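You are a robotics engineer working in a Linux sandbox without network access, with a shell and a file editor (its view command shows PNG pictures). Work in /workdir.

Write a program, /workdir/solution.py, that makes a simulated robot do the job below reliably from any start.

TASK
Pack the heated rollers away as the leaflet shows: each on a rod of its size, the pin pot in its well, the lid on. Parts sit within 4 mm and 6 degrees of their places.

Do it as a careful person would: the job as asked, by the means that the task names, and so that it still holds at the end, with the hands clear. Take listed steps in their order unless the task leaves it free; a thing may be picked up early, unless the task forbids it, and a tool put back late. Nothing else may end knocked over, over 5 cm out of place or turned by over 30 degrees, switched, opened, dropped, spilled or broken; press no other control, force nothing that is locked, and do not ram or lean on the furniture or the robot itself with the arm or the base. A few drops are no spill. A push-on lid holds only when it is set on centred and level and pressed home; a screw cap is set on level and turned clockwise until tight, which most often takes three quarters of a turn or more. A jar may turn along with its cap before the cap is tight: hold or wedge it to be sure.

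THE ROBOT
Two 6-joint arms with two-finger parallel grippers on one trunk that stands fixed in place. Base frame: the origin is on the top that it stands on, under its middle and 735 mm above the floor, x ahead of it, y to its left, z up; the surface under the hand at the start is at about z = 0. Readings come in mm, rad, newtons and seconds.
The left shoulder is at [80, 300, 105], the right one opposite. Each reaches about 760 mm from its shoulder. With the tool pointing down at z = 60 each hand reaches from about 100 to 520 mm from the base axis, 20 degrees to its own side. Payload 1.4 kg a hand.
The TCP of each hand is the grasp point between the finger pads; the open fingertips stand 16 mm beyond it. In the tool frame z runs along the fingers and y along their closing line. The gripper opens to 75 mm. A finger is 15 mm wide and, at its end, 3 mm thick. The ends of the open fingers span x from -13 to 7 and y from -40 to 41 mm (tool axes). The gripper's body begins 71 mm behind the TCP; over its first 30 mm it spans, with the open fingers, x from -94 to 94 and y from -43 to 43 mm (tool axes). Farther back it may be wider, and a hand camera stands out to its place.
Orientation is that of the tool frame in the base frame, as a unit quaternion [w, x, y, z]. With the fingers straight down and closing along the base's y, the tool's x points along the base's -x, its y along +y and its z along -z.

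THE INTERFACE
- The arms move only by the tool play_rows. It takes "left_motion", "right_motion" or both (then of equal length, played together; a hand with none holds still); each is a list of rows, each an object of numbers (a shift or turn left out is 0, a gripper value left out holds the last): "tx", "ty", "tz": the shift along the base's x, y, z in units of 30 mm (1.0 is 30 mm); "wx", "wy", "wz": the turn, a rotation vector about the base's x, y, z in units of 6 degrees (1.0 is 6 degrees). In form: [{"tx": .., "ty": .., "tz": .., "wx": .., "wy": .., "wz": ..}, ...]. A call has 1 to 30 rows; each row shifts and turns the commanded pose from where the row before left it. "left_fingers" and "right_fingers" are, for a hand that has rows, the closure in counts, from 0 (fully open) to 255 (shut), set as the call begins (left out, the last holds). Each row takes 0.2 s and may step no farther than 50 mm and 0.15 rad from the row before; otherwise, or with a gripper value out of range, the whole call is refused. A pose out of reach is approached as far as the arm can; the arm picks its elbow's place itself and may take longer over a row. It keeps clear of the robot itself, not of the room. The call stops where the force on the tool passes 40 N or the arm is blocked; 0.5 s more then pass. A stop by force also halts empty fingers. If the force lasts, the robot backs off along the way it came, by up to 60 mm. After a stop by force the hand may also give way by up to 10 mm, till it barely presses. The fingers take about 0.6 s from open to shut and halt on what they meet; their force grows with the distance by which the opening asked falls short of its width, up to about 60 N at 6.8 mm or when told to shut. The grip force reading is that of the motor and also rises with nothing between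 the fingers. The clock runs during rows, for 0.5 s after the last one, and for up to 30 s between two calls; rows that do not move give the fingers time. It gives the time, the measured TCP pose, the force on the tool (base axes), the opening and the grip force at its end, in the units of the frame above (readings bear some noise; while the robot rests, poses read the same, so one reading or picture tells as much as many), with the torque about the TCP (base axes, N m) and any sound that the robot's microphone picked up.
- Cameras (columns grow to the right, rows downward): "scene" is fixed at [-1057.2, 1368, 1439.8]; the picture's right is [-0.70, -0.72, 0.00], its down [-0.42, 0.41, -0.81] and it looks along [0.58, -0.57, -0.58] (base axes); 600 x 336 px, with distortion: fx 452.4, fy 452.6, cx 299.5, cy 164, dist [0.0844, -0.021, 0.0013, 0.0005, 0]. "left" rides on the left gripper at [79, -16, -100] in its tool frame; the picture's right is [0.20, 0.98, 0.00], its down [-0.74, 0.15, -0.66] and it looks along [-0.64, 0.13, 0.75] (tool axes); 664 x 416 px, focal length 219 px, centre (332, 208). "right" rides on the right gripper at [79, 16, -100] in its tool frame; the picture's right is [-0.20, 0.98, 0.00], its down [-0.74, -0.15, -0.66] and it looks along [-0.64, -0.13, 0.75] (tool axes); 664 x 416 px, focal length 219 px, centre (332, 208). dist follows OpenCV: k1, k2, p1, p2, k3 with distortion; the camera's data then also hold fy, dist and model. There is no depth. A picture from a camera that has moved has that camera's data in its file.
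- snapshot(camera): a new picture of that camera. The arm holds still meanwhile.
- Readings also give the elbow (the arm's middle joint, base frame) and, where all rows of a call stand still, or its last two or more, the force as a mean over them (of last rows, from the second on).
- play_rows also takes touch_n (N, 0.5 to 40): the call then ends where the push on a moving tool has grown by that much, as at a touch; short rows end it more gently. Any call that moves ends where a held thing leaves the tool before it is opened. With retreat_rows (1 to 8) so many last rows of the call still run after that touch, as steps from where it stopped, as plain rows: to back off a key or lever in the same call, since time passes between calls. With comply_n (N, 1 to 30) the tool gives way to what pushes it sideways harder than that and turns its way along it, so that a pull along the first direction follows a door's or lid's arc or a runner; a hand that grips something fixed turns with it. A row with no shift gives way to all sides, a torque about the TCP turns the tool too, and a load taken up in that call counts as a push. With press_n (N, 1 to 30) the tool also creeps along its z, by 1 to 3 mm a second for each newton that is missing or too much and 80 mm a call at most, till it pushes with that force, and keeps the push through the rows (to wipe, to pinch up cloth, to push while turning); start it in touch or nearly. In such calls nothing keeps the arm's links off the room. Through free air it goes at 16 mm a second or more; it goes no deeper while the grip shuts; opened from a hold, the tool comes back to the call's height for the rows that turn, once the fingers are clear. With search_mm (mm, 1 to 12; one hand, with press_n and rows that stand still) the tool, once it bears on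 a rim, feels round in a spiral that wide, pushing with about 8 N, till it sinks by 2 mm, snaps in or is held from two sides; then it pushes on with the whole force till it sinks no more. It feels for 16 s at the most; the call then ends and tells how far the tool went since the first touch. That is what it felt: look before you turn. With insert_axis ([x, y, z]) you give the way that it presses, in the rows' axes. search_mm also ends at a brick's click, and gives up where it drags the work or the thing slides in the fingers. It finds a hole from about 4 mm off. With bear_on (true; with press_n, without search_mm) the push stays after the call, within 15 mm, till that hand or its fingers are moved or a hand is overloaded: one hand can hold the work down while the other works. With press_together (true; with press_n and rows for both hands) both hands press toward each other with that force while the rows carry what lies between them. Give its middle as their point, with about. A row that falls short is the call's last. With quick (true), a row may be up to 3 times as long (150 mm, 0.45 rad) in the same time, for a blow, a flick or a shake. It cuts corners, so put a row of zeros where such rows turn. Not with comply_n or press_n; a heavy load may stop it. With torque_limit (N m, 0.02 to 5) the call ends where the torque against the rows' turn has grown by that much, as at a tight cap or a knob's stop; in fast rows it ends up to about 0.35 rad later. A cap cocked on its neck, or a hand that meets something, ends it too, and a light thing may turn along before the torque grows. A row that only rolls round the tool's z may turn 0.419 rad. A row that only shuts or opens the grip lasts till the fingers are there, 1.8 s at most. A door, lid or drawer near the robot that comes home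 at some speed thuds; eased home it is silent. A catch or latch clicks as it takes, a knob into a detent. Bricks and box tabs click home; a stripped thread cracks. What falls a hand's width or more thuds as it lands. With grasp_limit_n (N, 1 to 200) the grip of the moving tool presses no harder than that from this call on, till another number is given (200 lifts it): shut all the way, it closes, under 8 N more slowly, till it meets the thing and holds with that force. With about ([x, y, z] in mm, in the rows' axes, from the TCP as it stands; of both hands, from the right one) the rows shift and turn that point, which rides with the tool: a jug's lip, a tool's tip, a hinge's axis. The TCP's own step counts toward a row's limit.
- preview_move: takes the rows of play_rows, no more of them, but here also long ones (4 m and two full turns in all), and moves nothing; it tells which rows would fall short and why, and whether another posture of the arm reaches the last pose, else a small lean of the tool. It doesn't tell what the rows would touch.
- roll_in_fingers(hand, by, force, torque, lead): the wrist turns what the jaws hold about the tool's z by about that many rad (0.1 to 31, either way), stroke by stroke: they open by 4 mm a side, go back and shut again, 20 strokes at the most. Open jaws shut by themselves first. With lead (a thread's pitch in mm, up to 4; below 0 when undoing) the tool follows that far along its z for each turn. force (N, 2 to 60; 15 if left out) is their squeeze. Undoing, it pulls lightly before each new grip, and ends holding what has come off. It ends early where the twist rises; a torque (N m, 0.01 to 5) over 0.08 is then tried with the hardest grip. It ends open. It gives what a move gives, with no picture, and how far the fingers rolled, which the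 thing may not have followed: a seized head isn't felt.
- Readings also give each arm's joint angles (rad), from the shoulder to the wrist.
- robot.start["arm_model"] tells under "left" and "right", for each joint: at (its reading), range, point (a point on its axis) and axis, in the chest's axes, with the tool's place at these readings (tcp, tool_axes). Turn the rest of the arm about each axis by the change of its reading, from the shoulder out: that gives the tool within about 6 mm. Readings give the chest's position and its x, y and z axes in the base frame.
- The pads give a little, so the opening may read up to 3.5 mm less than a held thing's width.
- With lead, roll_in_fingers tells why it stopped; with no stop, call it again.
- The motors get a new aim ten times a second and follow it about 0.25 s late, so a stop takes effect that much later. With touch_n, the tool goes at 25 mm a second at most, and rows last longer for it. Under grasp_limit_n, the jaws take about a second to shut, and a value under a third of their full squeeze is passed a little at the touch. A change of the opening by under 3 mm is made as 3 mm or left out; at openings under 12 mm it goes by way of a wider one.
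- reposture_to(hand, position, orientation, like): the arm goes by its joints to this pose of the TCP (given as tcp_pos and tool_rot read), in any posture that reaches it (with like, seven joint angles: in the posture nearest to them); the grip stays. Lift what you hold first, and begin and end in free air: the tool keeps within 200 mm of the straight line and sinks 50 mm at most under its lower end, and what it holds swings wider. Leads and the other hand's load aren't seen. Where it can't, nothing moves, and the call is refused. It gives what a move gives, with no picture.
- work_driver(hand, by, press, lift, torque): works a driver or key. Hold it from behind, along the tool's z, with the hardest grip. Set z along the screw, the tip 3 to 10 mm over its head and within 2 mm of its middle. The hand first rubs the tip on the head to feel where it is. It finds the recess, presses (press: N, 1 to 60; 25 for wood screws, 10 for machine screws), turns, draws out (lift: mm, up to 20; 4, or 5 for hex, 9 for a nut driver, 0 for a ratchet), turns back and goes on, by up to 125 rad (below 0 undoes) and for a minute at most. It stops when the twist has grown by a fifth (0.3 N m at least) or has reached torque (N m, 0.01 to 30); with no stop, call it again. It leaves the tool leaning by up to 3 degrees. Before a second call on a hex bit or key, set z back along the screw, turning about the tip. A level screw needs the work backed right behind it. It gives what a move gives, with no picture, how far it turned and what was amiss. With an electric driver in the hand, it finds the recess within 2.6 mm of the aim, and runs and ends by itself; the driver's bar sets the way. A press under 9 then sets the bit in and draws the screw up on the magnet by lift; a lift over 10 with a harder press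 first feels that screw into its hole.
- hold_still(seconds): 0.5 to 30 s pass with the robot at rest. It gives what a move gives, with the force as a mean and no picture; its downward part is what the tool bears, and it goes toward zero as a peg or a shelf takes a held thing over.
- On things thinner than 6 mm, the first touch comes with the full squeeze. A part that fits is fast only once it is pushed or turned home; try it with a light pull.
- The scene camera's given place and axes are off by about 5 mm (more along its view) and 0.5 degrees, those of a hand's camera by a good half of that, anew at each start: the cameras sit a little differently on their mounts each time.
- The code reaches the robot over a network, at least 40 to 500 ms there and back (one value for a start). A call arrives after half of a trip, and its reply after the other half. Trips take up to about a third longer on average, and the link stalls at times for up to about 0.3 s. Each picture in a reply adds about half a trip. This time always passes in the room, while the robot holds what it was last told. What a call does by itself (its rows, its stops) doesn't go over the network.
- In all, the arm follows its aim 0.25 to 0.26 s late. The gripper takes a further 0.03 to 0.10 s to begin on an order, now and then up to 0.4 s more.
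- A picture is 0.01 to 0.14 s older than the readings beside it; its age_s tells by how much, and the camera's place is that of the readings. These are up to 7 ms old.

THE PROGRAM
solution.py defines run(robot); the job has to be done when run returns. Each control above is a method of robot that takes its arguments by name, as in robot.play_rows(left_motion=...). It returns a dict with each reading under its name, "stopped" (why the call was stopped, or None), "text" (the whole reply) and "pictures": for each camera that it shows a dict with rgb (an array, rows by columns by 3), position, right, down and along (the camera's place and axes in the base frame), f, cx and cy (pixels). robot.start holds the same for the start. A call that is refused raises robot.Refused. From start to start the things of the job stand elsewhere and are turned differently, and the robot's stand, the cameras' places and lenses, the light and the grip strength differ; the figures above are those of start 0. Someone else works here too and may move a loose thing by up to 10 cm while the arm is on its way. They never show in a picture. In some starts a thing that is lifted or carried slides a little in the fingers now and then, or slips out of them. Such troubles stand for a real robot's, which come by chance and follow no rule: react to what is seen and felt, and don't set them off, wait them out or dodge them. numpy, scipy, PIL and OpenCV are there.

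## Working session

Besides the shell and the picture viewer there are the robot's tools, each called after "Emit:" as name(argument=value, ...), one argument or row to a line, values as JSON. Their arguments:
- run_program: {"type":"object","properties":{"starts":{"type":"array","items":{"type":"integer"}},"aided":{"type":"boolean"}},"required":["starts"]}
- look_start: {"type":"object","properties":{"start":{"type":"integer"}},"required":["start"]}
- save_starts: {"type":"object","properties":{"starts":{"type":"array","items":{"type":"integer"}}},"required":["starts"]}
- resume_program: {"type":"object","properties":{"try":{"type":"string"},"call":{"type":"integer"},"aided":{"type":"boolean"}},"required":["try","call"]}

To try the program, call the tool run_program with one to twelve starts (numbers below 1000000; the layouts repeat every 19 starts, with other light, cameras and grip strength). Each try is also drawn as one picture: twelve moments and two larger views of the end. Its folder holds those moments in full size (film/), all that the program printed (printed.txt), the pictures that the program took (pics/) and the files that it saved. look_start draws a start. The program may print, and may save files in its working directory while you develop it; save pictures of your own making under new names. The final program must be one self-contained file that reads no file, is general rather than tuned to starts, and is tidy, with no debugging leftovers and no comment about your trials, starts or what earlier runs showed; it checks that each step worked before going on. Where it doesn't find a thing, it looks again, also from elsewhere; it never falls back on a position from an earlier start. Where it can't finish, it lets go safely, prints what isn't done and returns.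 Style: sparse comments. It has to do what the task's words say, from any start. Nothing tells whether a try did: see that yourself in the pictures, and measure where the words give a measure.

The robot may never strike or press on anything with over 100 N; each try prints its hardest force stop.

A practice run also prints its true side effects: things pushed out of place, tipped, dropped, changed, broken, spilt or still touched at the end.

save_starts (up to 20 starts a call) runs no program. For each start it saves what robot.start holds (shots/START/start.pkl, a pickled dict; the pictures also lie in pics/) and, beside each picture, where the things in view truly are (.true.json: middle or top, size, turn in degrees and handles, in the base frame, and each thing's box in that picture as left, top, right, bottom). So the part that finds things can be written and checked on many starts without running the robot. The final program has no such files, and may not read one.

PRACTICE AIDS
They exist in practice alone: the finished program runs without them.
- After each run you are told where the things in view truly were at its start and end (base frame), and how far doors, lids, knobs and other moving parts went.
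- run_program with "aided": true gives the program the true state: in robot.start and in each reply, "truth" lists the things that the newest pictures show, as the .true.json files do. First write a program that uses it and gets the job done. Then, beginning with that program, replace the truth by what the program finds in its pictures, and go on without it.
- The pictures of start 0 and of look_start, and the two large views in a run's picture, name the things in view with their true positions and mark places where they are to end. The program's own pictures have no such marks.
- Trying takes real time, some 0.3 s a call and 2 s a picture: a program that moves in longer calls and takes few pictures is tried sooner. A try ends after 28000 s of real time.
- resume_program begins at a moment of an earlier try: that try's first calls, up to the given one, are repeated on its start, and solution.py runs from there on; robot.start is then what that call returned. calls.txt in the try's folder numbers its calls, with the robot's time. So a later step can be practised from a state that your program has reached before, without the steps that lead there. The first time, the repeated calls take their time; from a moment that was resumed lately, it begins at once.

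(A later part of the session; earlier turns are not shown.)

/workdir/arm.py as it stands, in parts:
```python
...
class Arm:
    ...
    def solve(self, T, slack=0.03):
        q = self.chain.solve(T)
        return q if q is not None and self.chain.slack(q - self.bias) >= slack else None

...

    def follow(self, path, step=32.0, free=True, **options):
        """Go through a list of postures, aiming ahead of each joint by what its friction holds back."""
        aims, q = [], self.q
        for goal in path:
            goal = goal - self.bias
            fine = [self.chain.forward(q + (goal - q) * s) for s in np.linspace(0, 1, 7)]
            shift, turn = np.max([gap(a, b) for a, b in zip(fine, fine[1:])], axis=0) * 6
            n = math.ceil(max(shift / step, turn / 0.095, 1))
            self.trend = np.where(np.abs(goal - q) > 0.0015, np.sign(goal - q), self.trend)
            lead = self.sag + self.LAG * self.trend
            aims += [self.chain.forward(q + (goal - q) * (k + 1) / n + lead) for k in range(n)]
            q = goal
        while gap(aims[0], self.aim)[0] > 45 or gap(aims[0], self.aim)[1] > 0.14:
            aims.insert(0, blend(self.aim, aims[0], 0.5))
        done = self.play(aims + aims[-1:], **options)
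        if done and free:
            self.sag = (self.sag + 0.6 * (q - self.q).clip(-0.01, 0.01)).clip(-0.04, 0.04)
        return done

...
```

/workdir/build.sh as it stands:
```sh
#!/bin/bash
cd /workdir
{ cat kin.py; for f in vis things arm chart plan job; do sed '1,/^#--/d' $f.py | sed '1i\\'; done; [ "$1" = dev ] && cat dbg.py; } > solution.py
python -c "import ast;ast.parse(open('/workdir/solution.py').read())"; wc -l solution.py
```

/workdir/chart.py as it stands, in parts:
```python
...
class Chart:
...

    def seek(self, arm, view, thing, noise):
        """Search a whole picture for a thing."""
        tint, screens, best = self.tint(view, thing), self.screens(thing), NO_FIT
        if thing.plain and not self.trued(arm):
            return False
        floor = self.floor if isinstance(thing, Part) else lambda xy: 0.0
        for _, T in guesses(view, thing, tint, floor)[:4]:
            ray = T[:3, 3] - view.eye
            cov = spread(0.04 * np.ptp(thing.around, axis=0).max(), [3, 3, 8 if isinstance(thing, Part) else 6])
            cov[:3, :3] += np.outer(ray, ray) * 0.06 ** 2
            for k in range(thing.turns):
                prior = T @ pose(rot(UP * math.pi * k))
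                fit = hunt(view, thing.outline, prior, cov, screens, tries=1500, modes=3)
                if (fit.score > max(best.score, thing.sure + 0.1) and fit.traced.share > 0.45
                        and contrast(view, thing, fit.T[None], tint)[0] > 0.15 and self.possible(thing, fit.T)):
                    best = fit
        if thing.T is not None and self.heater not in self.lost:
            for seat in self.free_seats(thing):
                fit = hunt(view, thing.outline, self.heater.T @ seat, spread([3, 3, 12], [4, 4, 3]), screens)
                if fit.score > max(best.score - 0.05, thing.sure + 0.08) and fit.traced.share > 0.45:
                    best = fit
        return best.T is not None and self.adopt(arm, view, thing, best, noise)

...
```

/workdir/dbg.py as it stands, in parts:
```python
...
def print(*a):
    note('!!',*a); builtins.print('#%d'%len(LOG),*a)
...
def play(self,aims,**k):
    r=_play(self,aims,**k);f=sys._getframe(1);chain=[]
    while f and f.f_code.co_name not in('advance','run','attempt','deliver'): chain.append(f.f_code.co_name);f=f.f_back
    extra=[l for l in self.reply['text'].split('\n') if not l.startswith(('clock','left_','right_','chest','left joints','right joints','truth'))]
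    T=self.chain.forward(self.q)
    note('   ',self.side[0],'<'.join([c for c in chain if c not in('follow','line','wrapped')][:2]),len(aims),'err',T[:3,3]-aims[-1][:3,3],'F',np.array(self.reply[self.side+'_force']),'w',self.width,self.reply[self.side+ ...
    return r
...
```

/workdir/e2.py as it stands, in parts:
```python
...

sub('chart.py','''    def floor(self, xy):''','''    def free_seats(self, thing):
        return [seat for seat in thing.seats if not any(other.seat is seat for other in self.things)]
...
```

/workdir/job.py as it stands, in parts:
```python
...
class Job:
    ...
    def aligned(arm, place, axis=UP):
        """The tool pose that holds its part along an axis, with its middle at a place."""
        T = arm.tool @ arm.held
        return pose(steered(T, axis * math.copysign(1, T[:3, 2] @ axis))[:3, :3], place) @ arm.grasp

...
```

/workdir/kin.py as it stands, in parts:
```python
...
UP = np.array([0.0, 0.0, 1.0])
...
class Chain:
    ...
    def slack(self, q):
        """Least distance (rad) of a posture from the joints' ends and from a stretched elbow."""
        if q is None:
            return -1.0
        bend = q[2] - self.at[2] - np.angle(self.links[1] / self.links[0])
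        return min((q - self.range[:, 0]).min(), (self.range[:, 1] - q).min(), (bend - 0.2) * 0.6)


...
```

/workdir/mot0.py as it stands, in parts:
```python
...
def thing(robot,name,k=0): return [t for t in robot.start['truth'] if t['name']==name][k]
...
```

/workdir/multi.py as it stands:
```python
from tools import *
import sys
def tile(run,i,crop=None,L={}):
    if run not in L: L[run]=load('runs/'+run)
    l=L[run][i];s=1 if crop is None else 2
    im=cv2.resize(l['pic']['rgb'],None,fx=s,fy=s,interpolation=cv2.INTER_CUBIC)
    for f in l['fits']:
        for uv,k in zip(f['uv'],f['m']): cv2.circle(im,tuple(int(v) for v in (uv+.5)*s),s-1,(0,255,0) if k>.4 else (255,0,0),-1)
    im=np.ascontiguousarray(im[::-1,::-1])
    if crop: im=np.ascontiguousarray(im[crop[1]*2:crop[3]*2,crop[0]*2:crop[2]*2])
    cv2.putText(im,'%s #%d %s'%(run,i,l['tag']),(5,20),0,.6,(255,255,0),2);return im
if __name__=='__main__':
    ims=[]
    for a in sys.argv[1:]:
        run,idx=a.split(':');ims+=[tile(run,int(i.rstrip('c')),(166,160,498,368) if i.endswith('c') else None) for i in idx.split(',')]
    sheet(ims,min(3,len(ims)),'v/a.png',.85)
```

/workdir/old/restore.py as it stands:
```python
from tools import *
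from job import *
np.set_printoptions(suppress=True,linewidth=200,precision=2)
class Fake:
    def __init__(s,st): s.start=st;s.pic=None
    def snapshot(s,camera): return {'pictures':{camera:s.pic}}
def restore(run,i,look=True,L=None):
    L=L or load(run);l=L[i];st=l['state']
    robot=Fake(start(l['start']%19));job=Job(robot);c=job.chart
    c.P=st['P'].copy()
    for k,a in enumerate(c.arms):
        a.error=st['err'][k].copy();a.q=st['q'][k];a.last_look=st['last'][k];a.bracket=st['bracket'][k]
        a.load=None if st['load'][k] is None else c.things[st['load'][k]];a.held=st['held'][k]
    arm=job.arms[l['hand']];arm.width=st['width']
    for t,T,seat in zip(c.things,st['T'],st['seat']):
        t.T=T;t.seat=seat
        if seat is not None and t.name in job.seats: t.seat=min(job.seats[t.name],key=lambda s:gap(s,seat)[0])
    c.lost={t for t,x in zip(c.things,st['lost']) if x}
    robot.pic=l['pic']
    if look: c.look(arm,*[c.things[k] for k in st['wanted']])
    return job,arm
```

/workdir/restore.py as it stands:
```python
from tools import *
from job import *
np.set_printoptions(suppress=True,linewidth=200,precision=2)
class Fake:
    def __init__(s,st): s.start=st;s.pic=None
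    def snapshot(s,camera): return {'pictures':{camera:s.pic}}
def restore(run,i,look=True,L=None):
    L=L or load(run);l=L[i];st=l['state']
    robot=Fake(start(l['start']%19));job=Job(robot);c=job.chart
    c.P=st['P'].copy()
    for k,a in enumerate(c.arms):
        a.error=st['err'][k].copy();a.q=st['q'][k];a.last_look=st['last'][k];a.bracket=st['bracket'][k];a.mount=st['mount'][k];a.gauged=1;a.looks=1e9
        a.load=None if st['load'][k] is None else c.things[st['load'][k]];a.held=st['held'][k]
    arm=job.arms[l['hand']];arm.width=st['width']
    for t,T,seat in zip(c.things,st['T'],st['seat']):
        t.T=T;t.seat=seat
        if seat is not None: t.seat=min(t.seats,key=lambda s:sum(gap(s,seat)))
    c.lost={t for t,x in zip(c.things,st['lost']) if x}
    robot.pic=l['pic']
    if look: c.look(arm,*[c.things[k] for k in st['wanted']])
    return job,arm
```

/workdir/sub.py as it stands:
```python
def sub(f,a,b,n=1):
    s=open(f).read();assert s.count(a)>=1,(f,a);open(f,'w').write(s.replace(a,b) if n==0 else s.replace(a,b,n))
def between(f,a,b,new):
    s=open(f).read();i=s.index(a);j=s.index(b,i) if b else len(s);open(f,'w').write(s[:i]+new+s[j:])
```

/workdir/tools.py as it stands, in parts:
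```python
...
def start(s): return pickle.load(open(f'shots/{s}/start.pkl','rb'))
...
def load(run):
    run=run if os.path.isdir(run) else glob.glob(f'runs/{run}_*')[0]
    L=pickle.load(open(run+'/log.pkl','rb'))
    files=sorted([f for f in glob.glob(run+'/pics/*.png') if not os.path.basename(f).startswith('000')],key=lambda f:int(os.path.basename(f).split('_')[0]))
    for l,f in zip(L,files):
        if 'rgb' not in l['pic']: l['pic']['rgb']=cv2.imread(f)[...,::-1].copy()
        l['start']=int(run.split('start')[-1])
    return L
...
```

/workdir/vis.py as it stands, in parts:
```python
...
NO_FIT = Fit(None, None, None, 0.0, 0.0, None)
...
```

```bash
cd /workdir; python rep.py 016 | cut -c1-600; sed -n '/^#84 /,/^#92 /p' runs/016_start28/log.txt | cut -c1-200; sed -n '/^#85 /,/^#92 /p' runs/016_start37/log.txt | cut -c1-200
```

```text
runs/016_start22 looks 108 maxF 10 touch ['insert', 'lower<cover', 'lower<insert', 'lower<lay_off'] []
    moved: | large #14..19 [11. 17. 13.]
runs/016_start28 looks 115 maxF 8 touch ['lower<cover', 'lower<lay_off'] []
    moved: | large #17..22 [ 4.  7. 13.]
runs/016_start34 looks 124 maxF 8 touch ['lower<cover', 'lower<insert', 'lower<lay_off'] []
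    moved: | tray #68..69 [ 2. -1.  0.]
runs/016_start35 looks 87 maxF 9 touch ['lower<cover', 'lower<lay_off'] []
    moved: | small #13..14 [-4.  0.  0.]
runs/016_start36 looks 98 maxF 9 touch ['lower<cover', 'lower<lay_off'] [('travel<cover', 'stopped in row 3 (left hand): the held thing left the tool; the commanded po')]
    moved: | large #16..21 [ 0. -3. 13.] | heater lid #83..84 [ -9. -14. -39.]
runs/016_start37 looks 105 maxF 10 touch ['lower<cover', 'lower<lay_off'] []
#84 centre r  hea 0.84/137 [251.1  12.6   1.3] tru[252.   5.  48.] pin 0.70/46 [330.9   8.1  86.1] tru[330.  -3.  86.] inhand [ 6.6 -0.1 17.6] [-18.8  -0. ] 
      away [-1.7 -1.4 14.5] tilt 0.5
    r centre<insert 2 err [-1.   0.5 -2.5] F [-2.2 -1.  -1.7] w 38.6 15.8 t 382.4
#85 centre r  hea 0.84/136 [251.3  12.6   1.3] tru[252.   5.  48.] pin 0.70/46 [331.1   8.2  86.1] tru[330.  -3.  87.] inhand [ 6.5 -0.1 17.7] [-18.8  -0. ] 
      away [-1.5 -1.3 14.6] tilt 0.5
    r insert 7 err [2.1 4.2 1.8] F [1.2 2.3 5.6] w 38.6 16.1 t 385.1
#86 insert r  hea 0.83/122 [251.6  12.5   1.3] tru[252.   5.  48.] pin 0.60/29 [334.6  11.5  78. ] tru[334.   1.  78.] inhand [ 9.9 -0.1 14.5] [-30.7   0. ] 
      away [-0.6 -1.7  6.9] tilt 10.3
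    r lower<insert 5 err [5.2 4.9 5.6] F [1.  2.4 6.5] w 38.6 15.8 t 387.4
    r grip<release 3 err [1.  0.5 2.1] F [0.4 0.2 0.9] w 50.5 0.1 t 388.8
    r withdraw<release 7 err [ 2.2 -1.1 -2.2] F [-0.1 -0.8 -2. ] w 50.5 0.1 t 390.8
#87 insert r  hea 0.74/123 [251.4  12.6   1.3] tru[252.   5.  48.] 
      seated pin pot False None
!! Setback: the pin pot cannot be seen to sit in place.
    r travel<rest 20 err [ 2.2 -1.8 -1. ] F [-0.3  0.3 -1.8] w 50.5 0.1 t 396.1
    l travel<look_from 18 err [-2.4 -3.6 -1.5] F [-1.8  3.1 -1.7] w 75.1 0.0 t 400.4
#88 attempt l  
    l grip<pick 3 err [-1.6 -4.6 -1.6] F [ 1.1 -0.9  1.6] w 56.0 0.0 t 404.7
    l travel<pick 9 err [ 0.5 -0.9  1.3] F [-0.7 -0.3  1.7] w 56.0 0.1 t 407.2
#89 pick l  pin 0.67/56 [336.4  12.6  75.7] tru[337.   3.  76.] 
    l reach<pick 3 err [ 0.1 -0.  -2.6] F [ 2.2 -2.4  0.4] w 56.0 0.0 t 408.9
    l reach<pick 2 err [ 0.1 -0.6 -3.2] F [ 0.9 -0.8  0.3] w 56.0 0.1 t 409.9
#90 pick l  pin 0.68/55 [336.2  12.5  75.6] tru[337.   3.  76.] 
    l reach<pick 7 err [ 0.  -2.2  2.1] F [0.4 0.5 1.4] w 56.0 0.1 t 412.7
    l reach<pick 2 err [-0.6 -1.  -1. ] F [ 1.2 -1.4  0.9] w 56.0 0.1 t 413.7
    l reach<pick 2 err [-0.8 -4.6  2.2] F [-3.8  1.6 -1.3] w 56.0 0.2 t 414.7
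    l grip<pick 8 err [-0.6 -4.6  1.8] F [-2.6  1.4  0.2] w 39.4 15.7 t 418.1
    l withdraw<pick 5 err [ 0.2 -3.6 -1.6] F [ 0.  -0.5 -3.1] w 39.4 15.0 t 419.8
#91 pick l  pin 0.65/43 [338.7  10.7 114.2] tru[339.   3. 114.] inhand [ 3.4  0.2 16.9] [-29.7  -0. ] 
    l travel<insert 6 err [-3.5 -1.  -2.6] F [-0.1  0.4 -1.5] w 39.4 14.8 t 422.2
#92 insert l  hea 0.85/192 [251.3  11.4   1.2] tru[252.   5.  48.] pin 0.63/41 [329.6   8.8 149.8] tru[329.   1. 149.] inhand [ 3.4  0.3 16.7] [-29.5   0. ] 
#85 inspect l  hea 0.86/256 [366.3 102.2   0.9] tru[364. 101.  48.] 
      seated large roller True ('0.73', array([ 1.5, -1.5, -1. ]), 0.7)
      seated medium roller True ('0.86', array([ 0.4, -0.9,  0.1]), 1.1)
      seated medium roller True ('0.73', array([ 2. , -1.1, -1.6]), 0.7)
      seated small roller True ('0.80', array([ 1.7, -0.3, -1.3]), 0.7)
      seated small roller True ('0.83', array([-0.1, -0.4,  0.8]), 0.9)
      seated pin pot True ('0.69', array([-0.4,  1.1, -0. ]), 0.4)
    l grip<pick 3 err [0.5 1.7 0.8] F [-1.7  0.8 -1.3] w 43.9 0.0 t 484.3
    l travel<pick 9 err [-2.5  4.7  0. ] F [1.9 1.3 0.9] w 43.9 0.1 t 486.9
#86 pick l  lid MISSING LOST lid
#87 pick l  lid MISSING LOST lid
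    l pause<need 2 err [-2.1  4.4  0.1] F [1.8 2.4 1.1] w 43.9 0.0 t 490.2
!! Setback: the lid cannot be seen where expected.
    l travel<look_from 17 err [0.3 1.8 1.3] F [-3.3 -0.6 -2.6] w 43.9 0.1 t 494.4
#88 attempt l  LOST lid
    l travel<look_from 7 err [1.9 4.7 1.4] F [0.1 0.6 0.8] w 43.9 0.0 t 497.1
#89 attempt l  
    l grip<inspect 3 err [1.7 4.6 1.4] F [-0.2  0.  -0.7] w 75.0 0.1 t 499.3
    l travel<inspect 11 err [-1.8  4.   1. ] F [-2.   1.9 -0.9] w 75.0 0.0 t 502.3
#90 inspect l  hea 0.86/256 [366.2 101.7   0.8] tru[364. 101.  48.] 
      seated large roller True ('0.71', array([ 1.2, -1.3, -1.1]), 0.8)
      seated medium roller True ('0.86', array([ 0.6, -1. , -0.1]), 1.2)
      seated medium roller True ('0.74', array([ 1.8, -0.9, -1.2]), 0.7)
      seated small roller True ('0.80', array([ 1.8, -0.3, -1.4]), 0.6)
      seated small roller True ('0.83', array([-0.1, -0.3,  0.9]), 0.8)
      seated pin pot True ('0.68', array([-0.2,  1. , -0.2]), 0.7)
    l grip<pick 3 err [-1.4  3.   1. ] F [ 1.1 -0.9  0.8] w 43.9 0.0 t 505.1
    l travel<pick 11 err [-1.4  4.7  2. ] F [2.  1.6 1.3] w 43.9 0.2 t 508.1
#91 pick l  lid 0.85/155 [325.7 404.2  -0.1] tru[325. 404.  53.] 
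    l reach<pick 3 err [-0.1  2.2  1. ] F [2.8 1.5 1.1] w 43.9 0.1 t 509.8
    l reach<pick 2 err [2.6 2.8 0.8] F [-1.2  0.1 -1.3] w 43.9 0.1 t 510.9
#92 pick l  lid 0.80/141 [325.7 403.8  -0.1] tru[325. 404.  53.] 
```

```bash
cd /workdir && sed -n '/^#77 /,/^#85 /p' runs/016_start28/log.txt | cut -c1-200; sed -n '/^#66 /,/^#70 /p' runs/016_start34/log.txt | cut -c1-200;  sed -n '/^#12 /,/^#15 /p' runs/016_start35/log.txt | cut -c1-200; python multi.py 016_start37:86,91 016_start34:68,69 016_start35:13,14
```

```text
#77 centre r  hea 0.85/183 [251.2  12.6   1.3] tru[252.   5.  48.] pin 0.71/47 [328.7   5.3 135.5] tru[327.  -6. 136.] inhand [ 5.3 -0.2 16.2] [-18.8  -0.3] 
      away [-4.  -4.3 63.9] tilt 1.1
    r centre<insert 2 err [-2.4 -2.7  0.9] F [-1.9 -0.3  0.8] w 38.3 15.5 t 370.0
#78 centre r  hea 0.85/182 [251.1  12.5   1.3] tru[252.   5.  48.] pin 0.72/47 [328.7   5.3 134.6] tru[327.  -6. 135.] inhand [ 5.2 -0.2 16.3] [-18.8  -0.2] 
      away [-4.  -4.3 63.1] tilt 1.2
    r centre<insert 2 err [-2.6 -2.1  0.3] F [-2.7 -2.4 -2.5] w 38.3 15.5 t 371.6
#79 centre r  hea 0.84/178 [250.9  12.7   1.3] tru[252.   5.  48.] pin 0.71/47 [328.5   5.7 133.8] tru[328.  -6. 134.] inhand [ 5.2 -0.1 16.3] [-18.8  -0.4] 
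      away [-4.  -4.2 62.3] tilt 1.3
    r centre<insert 7 err [-3.8 -4.7 -0.1] F [1.1 0.5 6.6] w 38.6 16.7 t 374.2
#80 centre r  hea 0.80/127 [251.1  12.9   1.3] tru[252.   5.  48.] pin 0.72/39 [329.5   5.9  82.4] tru[328.  -6.  83.] inhand [ 6.1 -0.2 18.1] [-17.9  -0. ] 
      away [-2.7 -3.9 10.9] tilt 0.5
    r centre<insert 2 err [ 0.9 -1.4 -1.1] F [-2.1 -1.7 -1.9] w 38.6 15.6 t 376.0
#81 centre r  hea 0.82/137 [251.1  12.8   1.3] tru[252.   5.  48.] pin 0.69/46 [330.7   9.2  82.6] tru[330.  -2.  83.] inhand [ 6.4 -0.1 17.9] [-18.6   0.1] 
      away [-2.2 -0.6 11.1] tilt 1.4
    r centre<insert 2 err [-3.9 -2.1 -3.6] F [3.1 2.  0. ] w 38.6 16.5 t 377.6
#82 centre r  hea 0.81/132 [251.1  12.7   1.3] tru[252.   5.  48.] pin 0.69/46 [331.3   7.1  82.9] tru[331.  -4.  83.] inhand [ 6.4 -0.1 17.8] [-18.6   0.1] 
      away [-1.1 -2.7 11.3] tilt 0.9
    r centre<insert 2 err [ 0.5 -1.6 -3.7] F [2.5 2.6 0.2] w 38.6 15.6 t 379.2
#83 centre r  hea 0.83/137 [250.8  12.7   1.3] tru[252.   5.  48.] pin 0.70/46 [330.3   8.   85. ] tru[330.  -3.  85.] inhand [ 6.6 -0.  17.6] [-18.7   0.1] 
      away [-2.  -1.5 13.4] tilt 0.6
    r centre<insert 2 err [-1.3  0.6 -2.3] F [ 1.1 -0.8 -0.8] w 38.6 15.9 t 380.8
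#84 centre r  hea 0.84/137 [251.1  12.6   1.3] tru[252.   5.  48.] pin 0.70/46 [330.9   8.1  86.1] tru[330.  -3.  86.] inhand [ 6.6 -0.1 17.6] [-18.8  -0. ] 
      away [-1.7 -1.4 14.5] tilt 0.5
    r centre<insert 2 err [-1.   0.5 -2.5] F [-2.2 -1.  -1.7] w 38.6 15.8 t 382.4
#85 centre r  hea 0.84/136 [251.3  12.6   1.3] tru[252.   5.  48.] pin 0.70/46 [331.1   8.2  86.1] tru[330.  -3.  87.] inhand [ 6.5 -0.1 17.7] [-18.8  -0. ] 
#66 pick r  sma 0.67/46 [ 259.4 -109.    57.6] tru[ 258. -108.   56.] inhand [-14.7   0.   26.9] [47.6  0.4] 
    r travel<set_down 24 err [-4.1 -1.6 -2.2] F [ 0.4 -0.2  0.4] w 24.5 26.2 t 333.0
#67 set_down r  sma 0.56/38 [284.6 -95.3  75.2] tru[282. -98.  71.] inhand [-15.7   0.3  29. ] [47.5 -0.7] 
    r reach<set_down 5 err [-4.3 -3.4 -1.3] F [-0.4  0.5  0.8] w 24.5 25.7 t 335.4
    r reach<set_down 2 err [-4.  -3.5 -3. ] F [-0.5  2.7 -0.1] w 24.5 26.0 t 336.4
#68 set_down r  sma 0.59/40 [290.5 -99.3  47.9] tru[ 287. -102.   47.] inhand [-17.5  -0.1  31.3] [47.6 -0.6] 
    r lay_off<set_down 3 err [-3.8 -3.  -0.5] F [-0.2  0.5  0.4] w 24.5 26.7 t 338.2
    r lower<lay_off 9 err [-0.  -3.7 11.1] F [-1.1 -0.9 -1. ] w 24.5 26.2 t 340.5 stopped in row 8 (right hand): the force on the tool changed by as much as was asked; the commanded pose now lies on t
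    r lower<lay_off 6 err [ 1.8 -5.1 11.1] F [-1.   0.5 -1.4] w 24.5 26.1 t 341.7 stopped in row 3 (right hand): the force on the tool changed by as much as was asked; the commanded pose now lies on t
    r lower<lay_off 6 err [ 3.1 -3.9 10.9] F [-0.1 -0.4 -2.3] w 24.5 26.0 t 342.8 stopped in row 3 (right hand): the force on the tool changed by as much as was asked; the commanded pose now lies on t
    r grip<release 3 err [-1.8 -1.2  0.9] F [ 0.5  2.3 -0.5] w 35.5 0.1 t 344.2
    r withdraw<release 7 err [-2.7 -2.9 -3.9] F [ 0.6  0.3 -0.6] w 35.5 0.0 t 346.3
#69 lay_off r  sma 0.55/57 [ 297.2 -102.3   35.1] tru[ 294. -106.   35.] 
    r travel<rest 41 err [-3.6 -5.2 -0.6] F [-1.6  0.7 -3.7] w 35.5 0.1 t 358.5
    l grip<pick 3 err [3.9 0.8 0.7] F [0.5 0.9 0.8] w 41.8 0.0 t 359.7
    l travel<pick 27 err [1.2 3.1 1.5] F [-1.4  4.6 -1. ] w 41.8 0.1 t 365.9
#70 pick l  sma 0.81/95 [ 297.5 -103.5   35.3] tru[ 294. -106.   35.] 
#12 pick r  lar 0.77/86 [ 266.  -126.6   22.8] tru[ 264. -122.   22.] 
    r reach<pick 3 err [ 0.8 -1.7  2.3] F [-0.4 -0.3  1.3] w 52.9 0.1 t 87.9
    r reach<pick 2 err [-0.9 -1.9  1.3] F [-1.1 -2.7  0.7] w 52.9 0.1 t 89.1
#13 pick r  lar 0.76/84 [ 266.  -126.8   22.8] tru[ 264. -122.   22.] 
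    r reach<pick 9 err [-0.1 -0.8  1.7] F [-0.7 -2.2  0.8] w 52.9 0.0 t 92.6
    r grip<pick 8 err [ 0.3 -1.3  1.6] F [-0.5  1.1  1. ] w 36.3 24.0 t 95.7
    r withdraw<pick 5 err [ 1.2  0.8 -3.2] F [ 0.7  0.7 -2.2] w 36.3 24.6 t 97.4
#14 pick r  lar 0.79/63 [ 266.4 -125.8   62.2] tru[ 264. -121.   61.] inhand [14.3 -0.5 12.7] [62.2 -0.4] 
    r travel<set_down 21 err [ 0.9 -3.6 -1. ] F [0.5 0.  1. ] w 36.3 24.1 t 104.5
#15 set_down r  lar 0.79/62 [257.9 121.3  69.4] tru[254. 122.  68.] inhand [14.8 -0.5 12.3] [63.1  0.1] 
```

View /workdir/v/a.png

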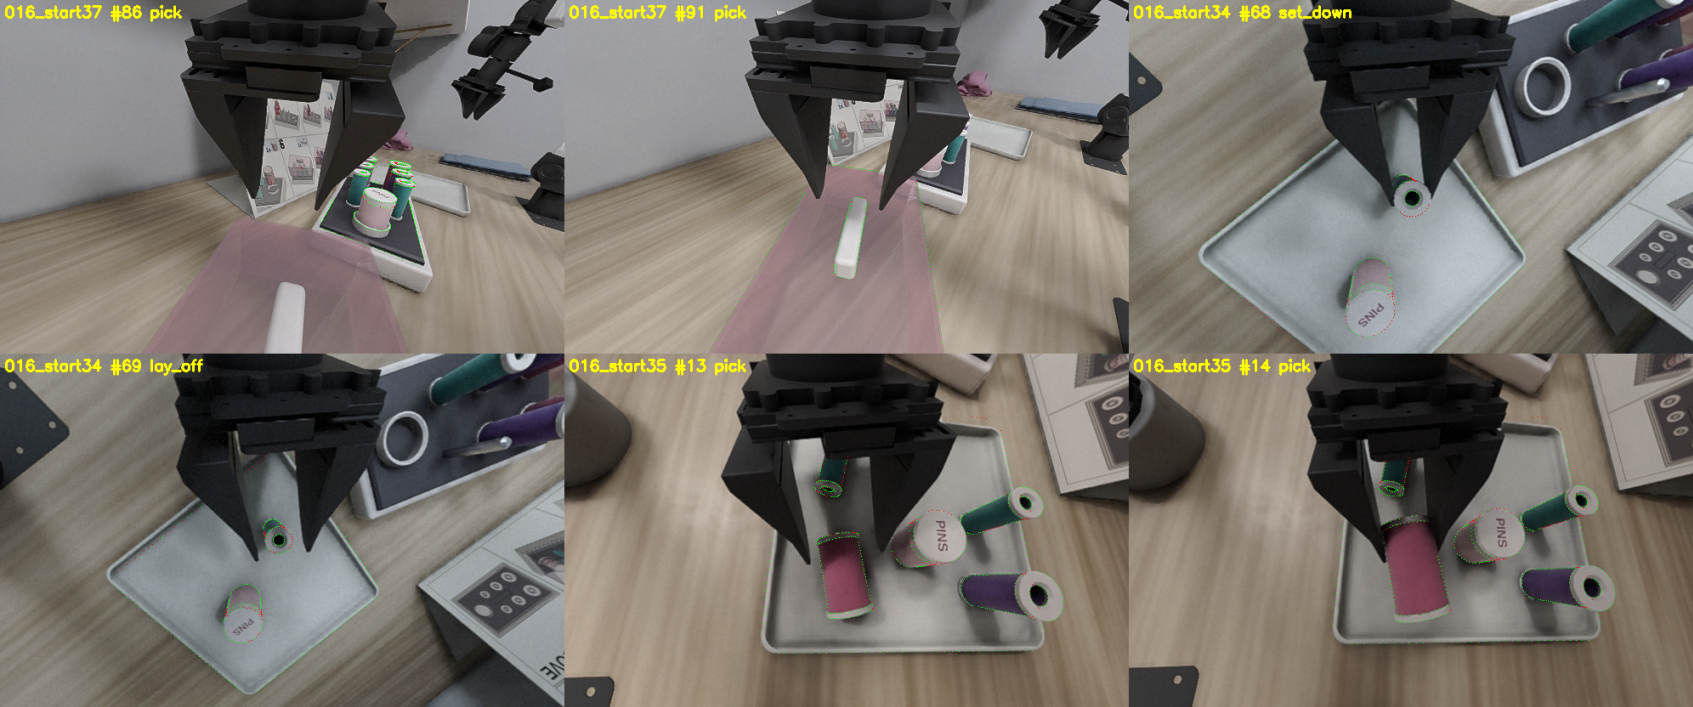

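```bash
cd /workdir && cat > e_.py <<'E'
from restore import *
L=load('runs/016_start37');last=None
for i,l in enumerate(L[:92]):
    T=l['state']['T'][8];tr=[t['centre'] for t in l['truth'] or [] if t['name']=='roller heater lid']
    f=[f for f in l['fits'] if f['name']=='lid']
    s=(None if T is None else T[:3,3].round(-1).tolist(),tr,bool(f))
    if s!=last: print(i,l['tag'],l['hand'],s,f and round(f[0]['score'],2))
    last=s
L=load('runs/016_start28')
for i in range(74,87):
    job,arm=restore('runs/016_start28',i,L=L)
    seat=job.chart.parts[-1].seats[0];H=job.chart.heater.T@seat
    rise=68.4 if i<79 else 17.6
    T=job.aligned(arm,H[:3,3]+UP*rise) if arm.load else arm.tool
    q=arm.chain.solve(T)
    print(i,L[i]['tag'],'q',arm.q.round(3),'want-is mrad',((q-arm.joints)*1000).round(),'slack %.3f'%arm.chain.slack(q-arm.bias))
print(arm.chain.range.T)
E
python e_.py; sed -n '/^#73 /,/^#77 /p' runs/016_start28/log.txt | cut -c1-200
```

```text
0 attempt left (None, [[325.0, 404.0, 53.0]], False) []
2 attempt left (None, [[325.0, 404.0, 53.0]], True) 0.71
3 attempt right ([330.0, 410.0, -0.0], [[325.0, 404.0, 53.0]], False) []
8 insert right ([330.0, 410.0, -0.0], [[325.0, 404.0, 53.0]], True) 0.62
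16 pick right ([330.0, 410.0, 0.0], [[325.0, 404.0, 53.0]], False) []
18 pick right ([330.0, 400.0, 0.0], [[325.0, 404.0, 53.0]], False) []
19 set_down right ([330.0, 400.0, 0.0], [[325.0, 404.0, 53.0]], True) 0.42
20 set_down right ([330.0, 410.0, 0.0], [[325.0, 404.0, 53.0]], False) []
21 lay_off right ([330.0, 410.0, 0.0], [[325.0, 404.0, 53.0]], True) 0.4
22 pick left ([340.0, 410.0, 0.0], [[325.0, 404.0, 53.0]], False) []
23 pick left ([330.0, 410.0, 0.0], [[325.0, 404.0, 53.0]], False) []
32 insert right ([330.0, 410.0, 0.0], [[325.0, 404.0, 53.0]], True) 0.62
38 pick right ([330.0, 410.0, 0.0], [[325.0, 404.0, 53.0]], False) []
41 insert right ([330.0, 410.0, 0.0], [[325.0, 404.0, 53.0]], True) 0.61
49 pick right ([330.0, 410.0, 0.0], [[325.0, 404.0, 53.0]], False) []
52 insert right ([330.0, 410.0, 0.0], [[325.0, 404.0, 53.0]], True) 0.59
58 pick right ([330.0, 410.0, 0.0], [[325.0, 404.0, 53.0]], False) []
61 set_down right ([330.0, 410.0, 0.0], [[325.0, 404.0, 53.0]], True) 0.52
62 set_down right ([380.0, 360.0, -0.0], [[325.0, 404.0, 53.0]], False) []
63 lay_off right ([380.0, 360.0, -0.0], [], True) 0.49
64 pick left ([370.0, 350.0, -0.0], [], False) []
66 pick left ([370.0, 350.0, -0.0], [[325.0, 404.0, 53.0]], False) []
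89 attempt left ([370.0, 350.0, -0.0], [[325.0, 404.0, 53.0]], True) 0.72
90 inspect left ([330.0, 410.0, -0.0], [[325.0, 404.0, 53.0]], False) []
91 pick left ([330.0, 410.0, -0.0], [[325.0, 404.0, 53.0]], True) 0.85
74 centre q [ 0.83  0.42  1.2   1.23  1.52 -0.22] want-is mrad [  1.  12. -19.   3.  10.  -3.] slack 0.306
75 centre q [ 0.83  0.41  1.2   1.23  1.53 -0.23] want-is mrad [ -0.  13. -24.   5.  -3.   0.] slack 0.306
76 centre q [ 0.83  0.42  1.2   1.23  1.53 -0.23] want-is mrad [  1.   9. -22.   0.   4.  -0.] slack 0.309
77 centre q [ 0.83  0.42  1.21  1.23  1.53 -0.23] want-is mrad [  0.   6. -24.  -1.   1.  -0.] slack 0.310
78 centre q [ 0.83  0.42  1.21  1.23  1.53 -0.23] want-is mrad [ -0.   5. -26.   1.  -1.  -0.] slack 0.309
79 centre q [ 0.83  0.42  1.21  1.23  1.53 -0.23] want-is mrad [   1.  -23.  213. -214.    3.   -0.] slack 0.523
80 centre q [ 0.83  0.4   1.43  1.01  1.54 -0.23] want-is mrad [ -3.  18. -52.  33.  -9.  -0.] slack 0.489
81 centre q [ 0.83  0.43  1.39  1.04  1.52 -0.23] want-is mrad [  1. -20.   6.  -9.   7.  -1.] slack 0.506
82 centre q [ 0.83  0.41  1.42  1.02  1.53 -0.23] want-is mrad [ -1.  -5. -16.   7.  -6.   1.] slack 0.509
83 centre q [ 0.83  0.41  1.42  1.02  1.52 -0.23] want-is mrad [  0.  -1. -14.   5.   2.  -1.] slack 0.512
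84 centre q [ 0.83  0.41  1.41  1.02  1.52 -0.23] want-is mrad [ 0. -2. -8.  1.  2. -0.] slack 0.512
85 centre q [ 0.83  0.41  1.41  1.02  1.52 -0.23] want-is mrad [ 0. -2. -8.  1.  2. -0.] slack 0.512
86 insert q [ 0.83  0.41  1.46  0.94  1.52 -0.23] want-is mrad [ -18. -185.  245. -236.  -40.   -1.] slack 0.758
[[-2.58 -1.54  0.03 -1.54  0.03 -2.06]
 [ 3.02  2.06  3.05  1.54  3.11  2.06]]
#73 insert r  hea 0.88/200 [251.8  12.7   1.3] tru[252.   5.  48.] pin 0.70/46 [326.3   8.2 148. ] tru[324.  -3. 148.] inhand [ 5.3 -0.1 16.2] [-18.6   0. ] 
    r centre<insert 3 err [-0.5 -0.8  0.9] F [-1.5 -1.8 -1.5] w 38.3 15.4 t 363.2
#74 centre r  hea 0.86/188 [251.9  12.4   1.3] tru[252.   5.  48.] pin 0.70/46 [329.3   7.4 139.5] tru[327.  -3. 140.] inhand [ 5.2 -0.2 16.3] [-18.7  -0.3] 
      away [-4.  -1.5 67.9] tilt 0.7
    r centre<insert 2 err [-1.2 -1.2  0.5] F [-0.1  0.6  0.8] w 38.3 15.2 t 364.8
#75 centre r  hea 0.86/188 [251.4  12.4   1.3] tru[252.   5.  48.] pin 0.71/46 [330.    5.8 138.3] tru[328.  -5. 139.] inhand [ 5.1 -0.2 16.4] [-18.7  -0.2] 
      away [-2.6 -3.5 66.7] tilt 0.4
    r centre<insert 2 err [ 0.6 -4.2  0.8] F [0.9 0.7 0.2] w 38.3 15.1 t 366.7
#76 centre r  hea 0.85/183 [251.   12.7   1.3] tru[252.   5.  48.] pin 0.71/46 [328.7   5.9 137.3] tru[327.  -5. 138.] inhand [ 5.1 -0.2 16.3] [-18.8  -0.2] 
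      away [-3.9 -3.5 65.8] tilt 0.8
    r centre<insert 2 err [-2.1 -2.6  0.8] F [-0.5  0.2  0.8] w 38.3 15.5 t 368.3
#77 centre r  hea 0.85/183 [251.2  12.6   1.3] tru[252.   5.  48.] pin 0.71/47 [328.7   5.3 135.5] tru[327.  -6. 136.] inhand [ 5.3 -0.2 16.2] [-18.8  -0.3] 
```

```bash
cd /workdir && head -c 1500 runs/016_start28/calls.txt; echo; grep -n "stopped" runs/016_start28/log.txt | cut -c1-330 | head -20; python - <<'E'
import pickle
s=pickle.load(open('shots/0/start.pkl','rb'));print(s.keys());print(s['text'][:1500])
E
```

```text
1 1.9 s play_rows
2 3.5 s play_rows
3 5.9 s play_rows
4 8.2 s play_rows
5 8.3 s snapshot
6 12.1 s play_rows
7 12.2 s snapshot
8 17.1 s play_rows
9 17.2 s snapshot
10 19.1 s play_rows
11 23.2 s play_rows
12 23.3 s snapshot
13 26.5 s play_rows
14 26.6 s snapshot
15 29.2 s play_rows
16 31.5 s play_rows
17 31.6 s snapshot
18 33.2 s play_rows
19 33.4 s snapshot
20 36.1 s play_rows
21 37.1 s play_rows
22 38.1 s play_rows
23 41.1 s play_rows
24 42.8 s play_rows
25 42.9 s snapshot
26 47.6 s play_rows
27 47.7 s snapshot
28 49.8 s play_rows
29 49.9 s snapshot
30 51.4 s play_rows
31 51.5 s snapshot
32 53.0 s play_rows
33 53.1 s snapshot
34 54.6 s play_rows
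35 54.7 s snapshot
36 56.2 s play_rows
37 56.3 s snapshot
38 59.2 s play_rows
39 59.3 s snapshot
40 63.1 s play_rows
41 64.3 s play_rows
42 66.3 s play_rows
43 66.4 s snapshot
44 70.5 s play_rows
45 74.3 s play_rows
46 74.4 s snapshot
47 76.3 s play_rows
48 77.3 s play_rows
49 77.4 s snapshot
50 80.1 s play_rows
51 81.1 s play_rows
52 84.3 s play_rows
53 85.9 s play_rows
54 86.0 s snapshot
55 94.0 s play_rows
56 94.1 s snapshot
57 96.3 s play_rows
58 97.3 s play_rows
59 97.4 s snapshot
60 99.5 s play_rows
61 101.0 s play_rows
62 102.2 s play_rows
63 103.6 s play_rows
64 105.6 s play_rows
65 105.8 s snapshot
66 108.8 s play_rows
67 112.0 s play_rows
68 112.0 s snapshot
69 113.7 s play_rows
70 114.7 s play_rows
71 114.8 s snapshot
72 117.4 s play_rows
73 118.4 s play_rows
74 119.5 s play_rows
75 122.8 s play_rows
76 124.4 s play_rows
77
69:    r lower<lay_off 9 err [ 1.2  3.8 11.4] F [ 0.2  1.9 -1.7] w 36.2 22.0 t 101.0 stopped in row 5 (right hand): the force on the tool changed by as much as was asked; the commanded pose now lies on the row's line, as far along as the tool got
70:    r lower<lay_off 6 err [ 2.7  2.8 11.2] F [ 0.2  0.8 -2.5] w 36.2 21.3 t 102.2 stopped in row 3 (right hand): the force on the tool changed by as much as was asked; the commanded pose now lies on the row's line, as far along as the tool got
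208:    r lower<lay_off 8 err [ 2.2 -2.2  5.5] F [ 0.8  1.5 -2.3] w 24.6 21.4 t 295.5 stopped in row 6 (right hand): the force on the tool changed by as much as was asked; the commanded pose now lies on the row's line, as far along as the tool got
209:    r lower<lay_off 7 err [ 4.8 -3.1  7. ] F [-0.3  0.6  0.2] w 24.6 21.3 t 297.1 stopped in row 5 (right hand): the force on the tool changed by as much as was asked; the commanded pose now lies on the row's line, as far along as the tool got
210:    r lower<lay_off 7 err [ 7.5 -0.3  9.1] F [ 0.4 -1.1 -1.8] w 24.6 21.3 t 298.3 stopped in row 3 (right hand): the force on the tool changed by as much as was asked; the commanded pose now lies on the row's line, as far along as the tool got
385:    l lower<cover 13 err [-1.6  0.4  7.1] F [-1.1  2.  -1.5] w 15.7 42.9 t 490.6 stopped in row 11 (left hand): the force on the tool changed by as much as was asked; the commanded pose now lies on the row's line, as far along as the tool got
386:    l lower<cover 6 err [-1.6  2.4  9.8] F [-1.2  1.3 -0.5] w 15.7 43.8 t 491.9 stopped in row 4 (left hand): the force on the tool changed by as much as was asked; the commanded pose now lies on the row's line, as far along as the tool got
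dict_keys(['stopped', 'text', 'clock', 'left_tcp_pos', 'left_tool_rot', 'left_force', 'left_torque', 'left_width', 'left_grasp_force', 'left_joint angles', 'left_elbow', 'right_tcp_pos', 'right_tool_rot', 'right_force', 'right_torque', 'right_width', 'right_grasp_force', 'right_joint angles', 'right_elbow', 'chest position', 'chest axes', 'pictures', 'arm_model'])
clock: 0.0
left_tcp_pos: [398.9, 296.5, 132.3]
left_tool_rot: [0.003, -0.004, 1.0, -0.004]
left_force: [-0.4, 0.3, -0.5]
left_torque: [-0.04, 0.03, 0.0]
left_width: 75.0
left_grasp_force: 0.1
left_joint angles: [0.005, 0.433, 0.0, 1.265, 1.436, 1.562, 0.012]
left_elbow: [191.1, 299.0, 345.1]
right_tcp_pos: [399.7, -296.5, 130.9]
right_tool_rot: [0.003, 0.004, 1.0, 0.003]
right_force: [-0.3, 0.0, -0.3]
right_torque: [0.0, -0.01, 0.03]
right_width: 75.0
right_grasp_force: 0.0
right_joint angles: [0.005, 0.435, 0.0, 1.269, 1.431, 1.564, 0.012]
right_elbow: [191.0, -299.0, 344.0]
chest position: [-0.0, 0.1, 104.9]
chest axes: [[1.0, 0.0, 0.0], [0.0, 1.0, 0.0], [0.0, 0.0, 1.0]]
```

```bash
cd /workdir && grep -c "left the tool" runs/*/log.txt runs/*/printed.txt 2>/dev/null | grep -v ":0"; grep -h -B3 "left the tool" runs/0{03,04,05,06,07,08,09,10,11}*/log.txt 2>/dev/null | cut -c1-200 | head -20; cat > e_.py <<'E'
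from sub import *
sub('arm.py',"def follow(self, path, step=32.0,","def follow(self, path, step=20.0,")
sub('dbg.py',"'F',np.array(","'dq',*((self.q-self.chain.solve(aims[-1]))*1000).round().astype(int),'sag',*(self.sag*1000).round().astype(int),'F',np.array(")
sub('chart.py','''    def seek(self, arm, view, thing, noise):
        """Search a whole picture for a thing."""
        tint, screens, best = self.tint(view, thing), self.screens(thing), NO_FIT
''','''    def seek(self, arm, view, thing, noise):
        """Search a whole picture for a thing; a glimpse in passing has to be clear to move it."""
        tint, screens, best = self.tint(view, thing), self.screens(thing), NO_FIT
        least = thing.sure + (0.1 if thing in self.lost or noise == 1 else 0.2)
''')
sub('chart.py',"if (fit.score > max(best.score, thing.sure + 0.1) and","if (fit.score > max(best.score, least) and")
sub('chart.py',"if fit.score > max(best.score - 0.05, thing.sure + 0.08) and","if fit.score > max(best.score - 0.05, least) and")
E
python e_.py; ./build.sh dev
```

```text
runs/015_start10/log.txt:1
runs/016_start36/log.txt:1
1912 solution.py
```

Emit:
run_program(
  starts=[28,41],
  aided=true,
)

```text
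start 28: the program ran to its end; ended at 476 s after 279 calls; force stops 0; side effects: none; picture: runs/017_start28/film.png
truly, at the start (base frame, mm): roller heater middle [252.0, 5.0, 48.0], turned -4.0 degrees; large hair roller middle [399.0, -176.0, 35.0], turned -84.0 degrees; large hair roller middle [281.0, -314.0, 22.0], turned -162.0 degrees; medium hair roller middle [412.0, -312.0, 35.0], turned -84.0 degrees; medium hair roller middle [325.0, -185.0, 35.0], turned -84.0 degrees; small hair roller middle [410.0, -244.0, 35.0], turned -84.0 degrees; small hair roller middle [257.0, -208.0, 17.0], turned -4.0 degrees; hair pin pot middle [346.0, -279.0, 31.0], turned -84.0 degrees; roller heater lid middle [361.0, 382.0, 53.0], turned 74.0 degrees; roller tray middle [337.0, -250.0, 8.0], turned -84.0 degrees; roller leaflet middle [607.0, -95.0, 133.0], turned -94.0 degrees
truly, at the end (base frame, mm): roller heater middle [252.0, 5.0, 48.0], turned -4.0 degrees; large hair roller middle [171.0, 41.0, 75.0], turned 178.0 degrees; medium hair roller middle [229.0, 37.0, 75.0], turned -37.0 degrees; medium hair roller middle [225.0, -25.0, 75.0], turned -64.0 degrees; small hair roller middle [277.0, -28.0, 75.0], turned -38.0 degrees; small hair roller middle [281.0, 33.0, 75.0], turned 61.0 degrees; hair pin pot middle [332.0, -1.0, 71.0], turned -34.0 degrees; roller heater lid middle [253.0, 5.0, 89.0], turned -4.0 degrees; roller tray middle [337.0, -250.0, 8.0], turned -84.0 degrees
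#92 The rollers and the pin pot are packed and the lid is on.

start 41: the program ran to its end; ended at 650 s after 419 calls; force stops 0; side effects: none; picture: runs/017_start41/film.png
truly, at the start (base frame, mm): roller heater middle [276.0, 131.0, 48.0], turned 58.0 degrees; large hair roller middle [358.0, -94.0, 35.0], turned -90.0 degrees; large hair roller middle [226.0, -218.0, 22.0], turned -168.0 degrees; medium hair roller middle [356.0, -230.0, 35.0], turned -90.0 degrees; medium hair roller middle [284.0, -94.0, 35.0], turned -90.0 degrees; small hair roller middle [362.0, -162.0, 35.0], turned -90.0 degrees; small hair roller middle [214.0, -110.0, 17.0], turned -10.0 degrees; hair pin pot middle [294.0, -190.0, 31.0], turned -90.0 degrees; roller heater lid middle [276.0, 436.0, 53.0], turned 63.0 degrees; roller leaflet middle [560.0, 214.0, 133.0], turned -85.0 degrees; roller tray middle [288.0, -160.0, 8.0], turned -90.0 degrees
truly, at the end (base frame, mm): roller heater middle [276.0, 131.0, 48.0], turned 58.0 degrees; large hair roller middle [259.0, 44.0, 75.0], turned -79.0 degrees; large hair roller middle [207.0, 79.0, 75.0], turned 149.0 degrees; medium hair roller middle [236.0, 126.0, 75.0], turned -36.0 degrees; medium hair roller middle [289.0, 93.0, 75.0], turned -90.0 degrees; small hair roller middle [317.0, 137.0, 75.0], turned -41.0 degrees; small hair roller middle [264.0, 171.0, 75.0], turned 88.0 degrees; hair pin pot middle [319.0, 199.0, 71.0], turned -51.0 degrees; roller heater lid middle [277.0, 131.0, 89.0], turned -122.0 degrees; roller tray middle [288.0, -160.0, 8.0], turned -90.0 degrees; roller leaflet middle [560.0, 214.0, 133.0], turned -85.0 degrees; folded shorts middle [94.0, -745.0, 24.0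], turned -89.0 degrees; folded shorts middle [86.0, -748.0, 8.0], turned -91.0 degrees; pink pyjama shorts middle [472.0, -759.0, 34.0], its own corners (two of the hem, then the upper outer ends) [[426.0, -749.0, 1.0], [435.0, -878.0, 1.0], [539.0, -877.0, 6.0], [565.0, -729.0, 2.0]], the middle of its top edge [492.0, -835.0, 1.0], 18% lying open
#129 Setback: the lid has slipped out of the fingers.
#133 Setback: the lid has slipped out of the fingers.
#149 The rollers and the pin pot are packed and the lid is on.
```

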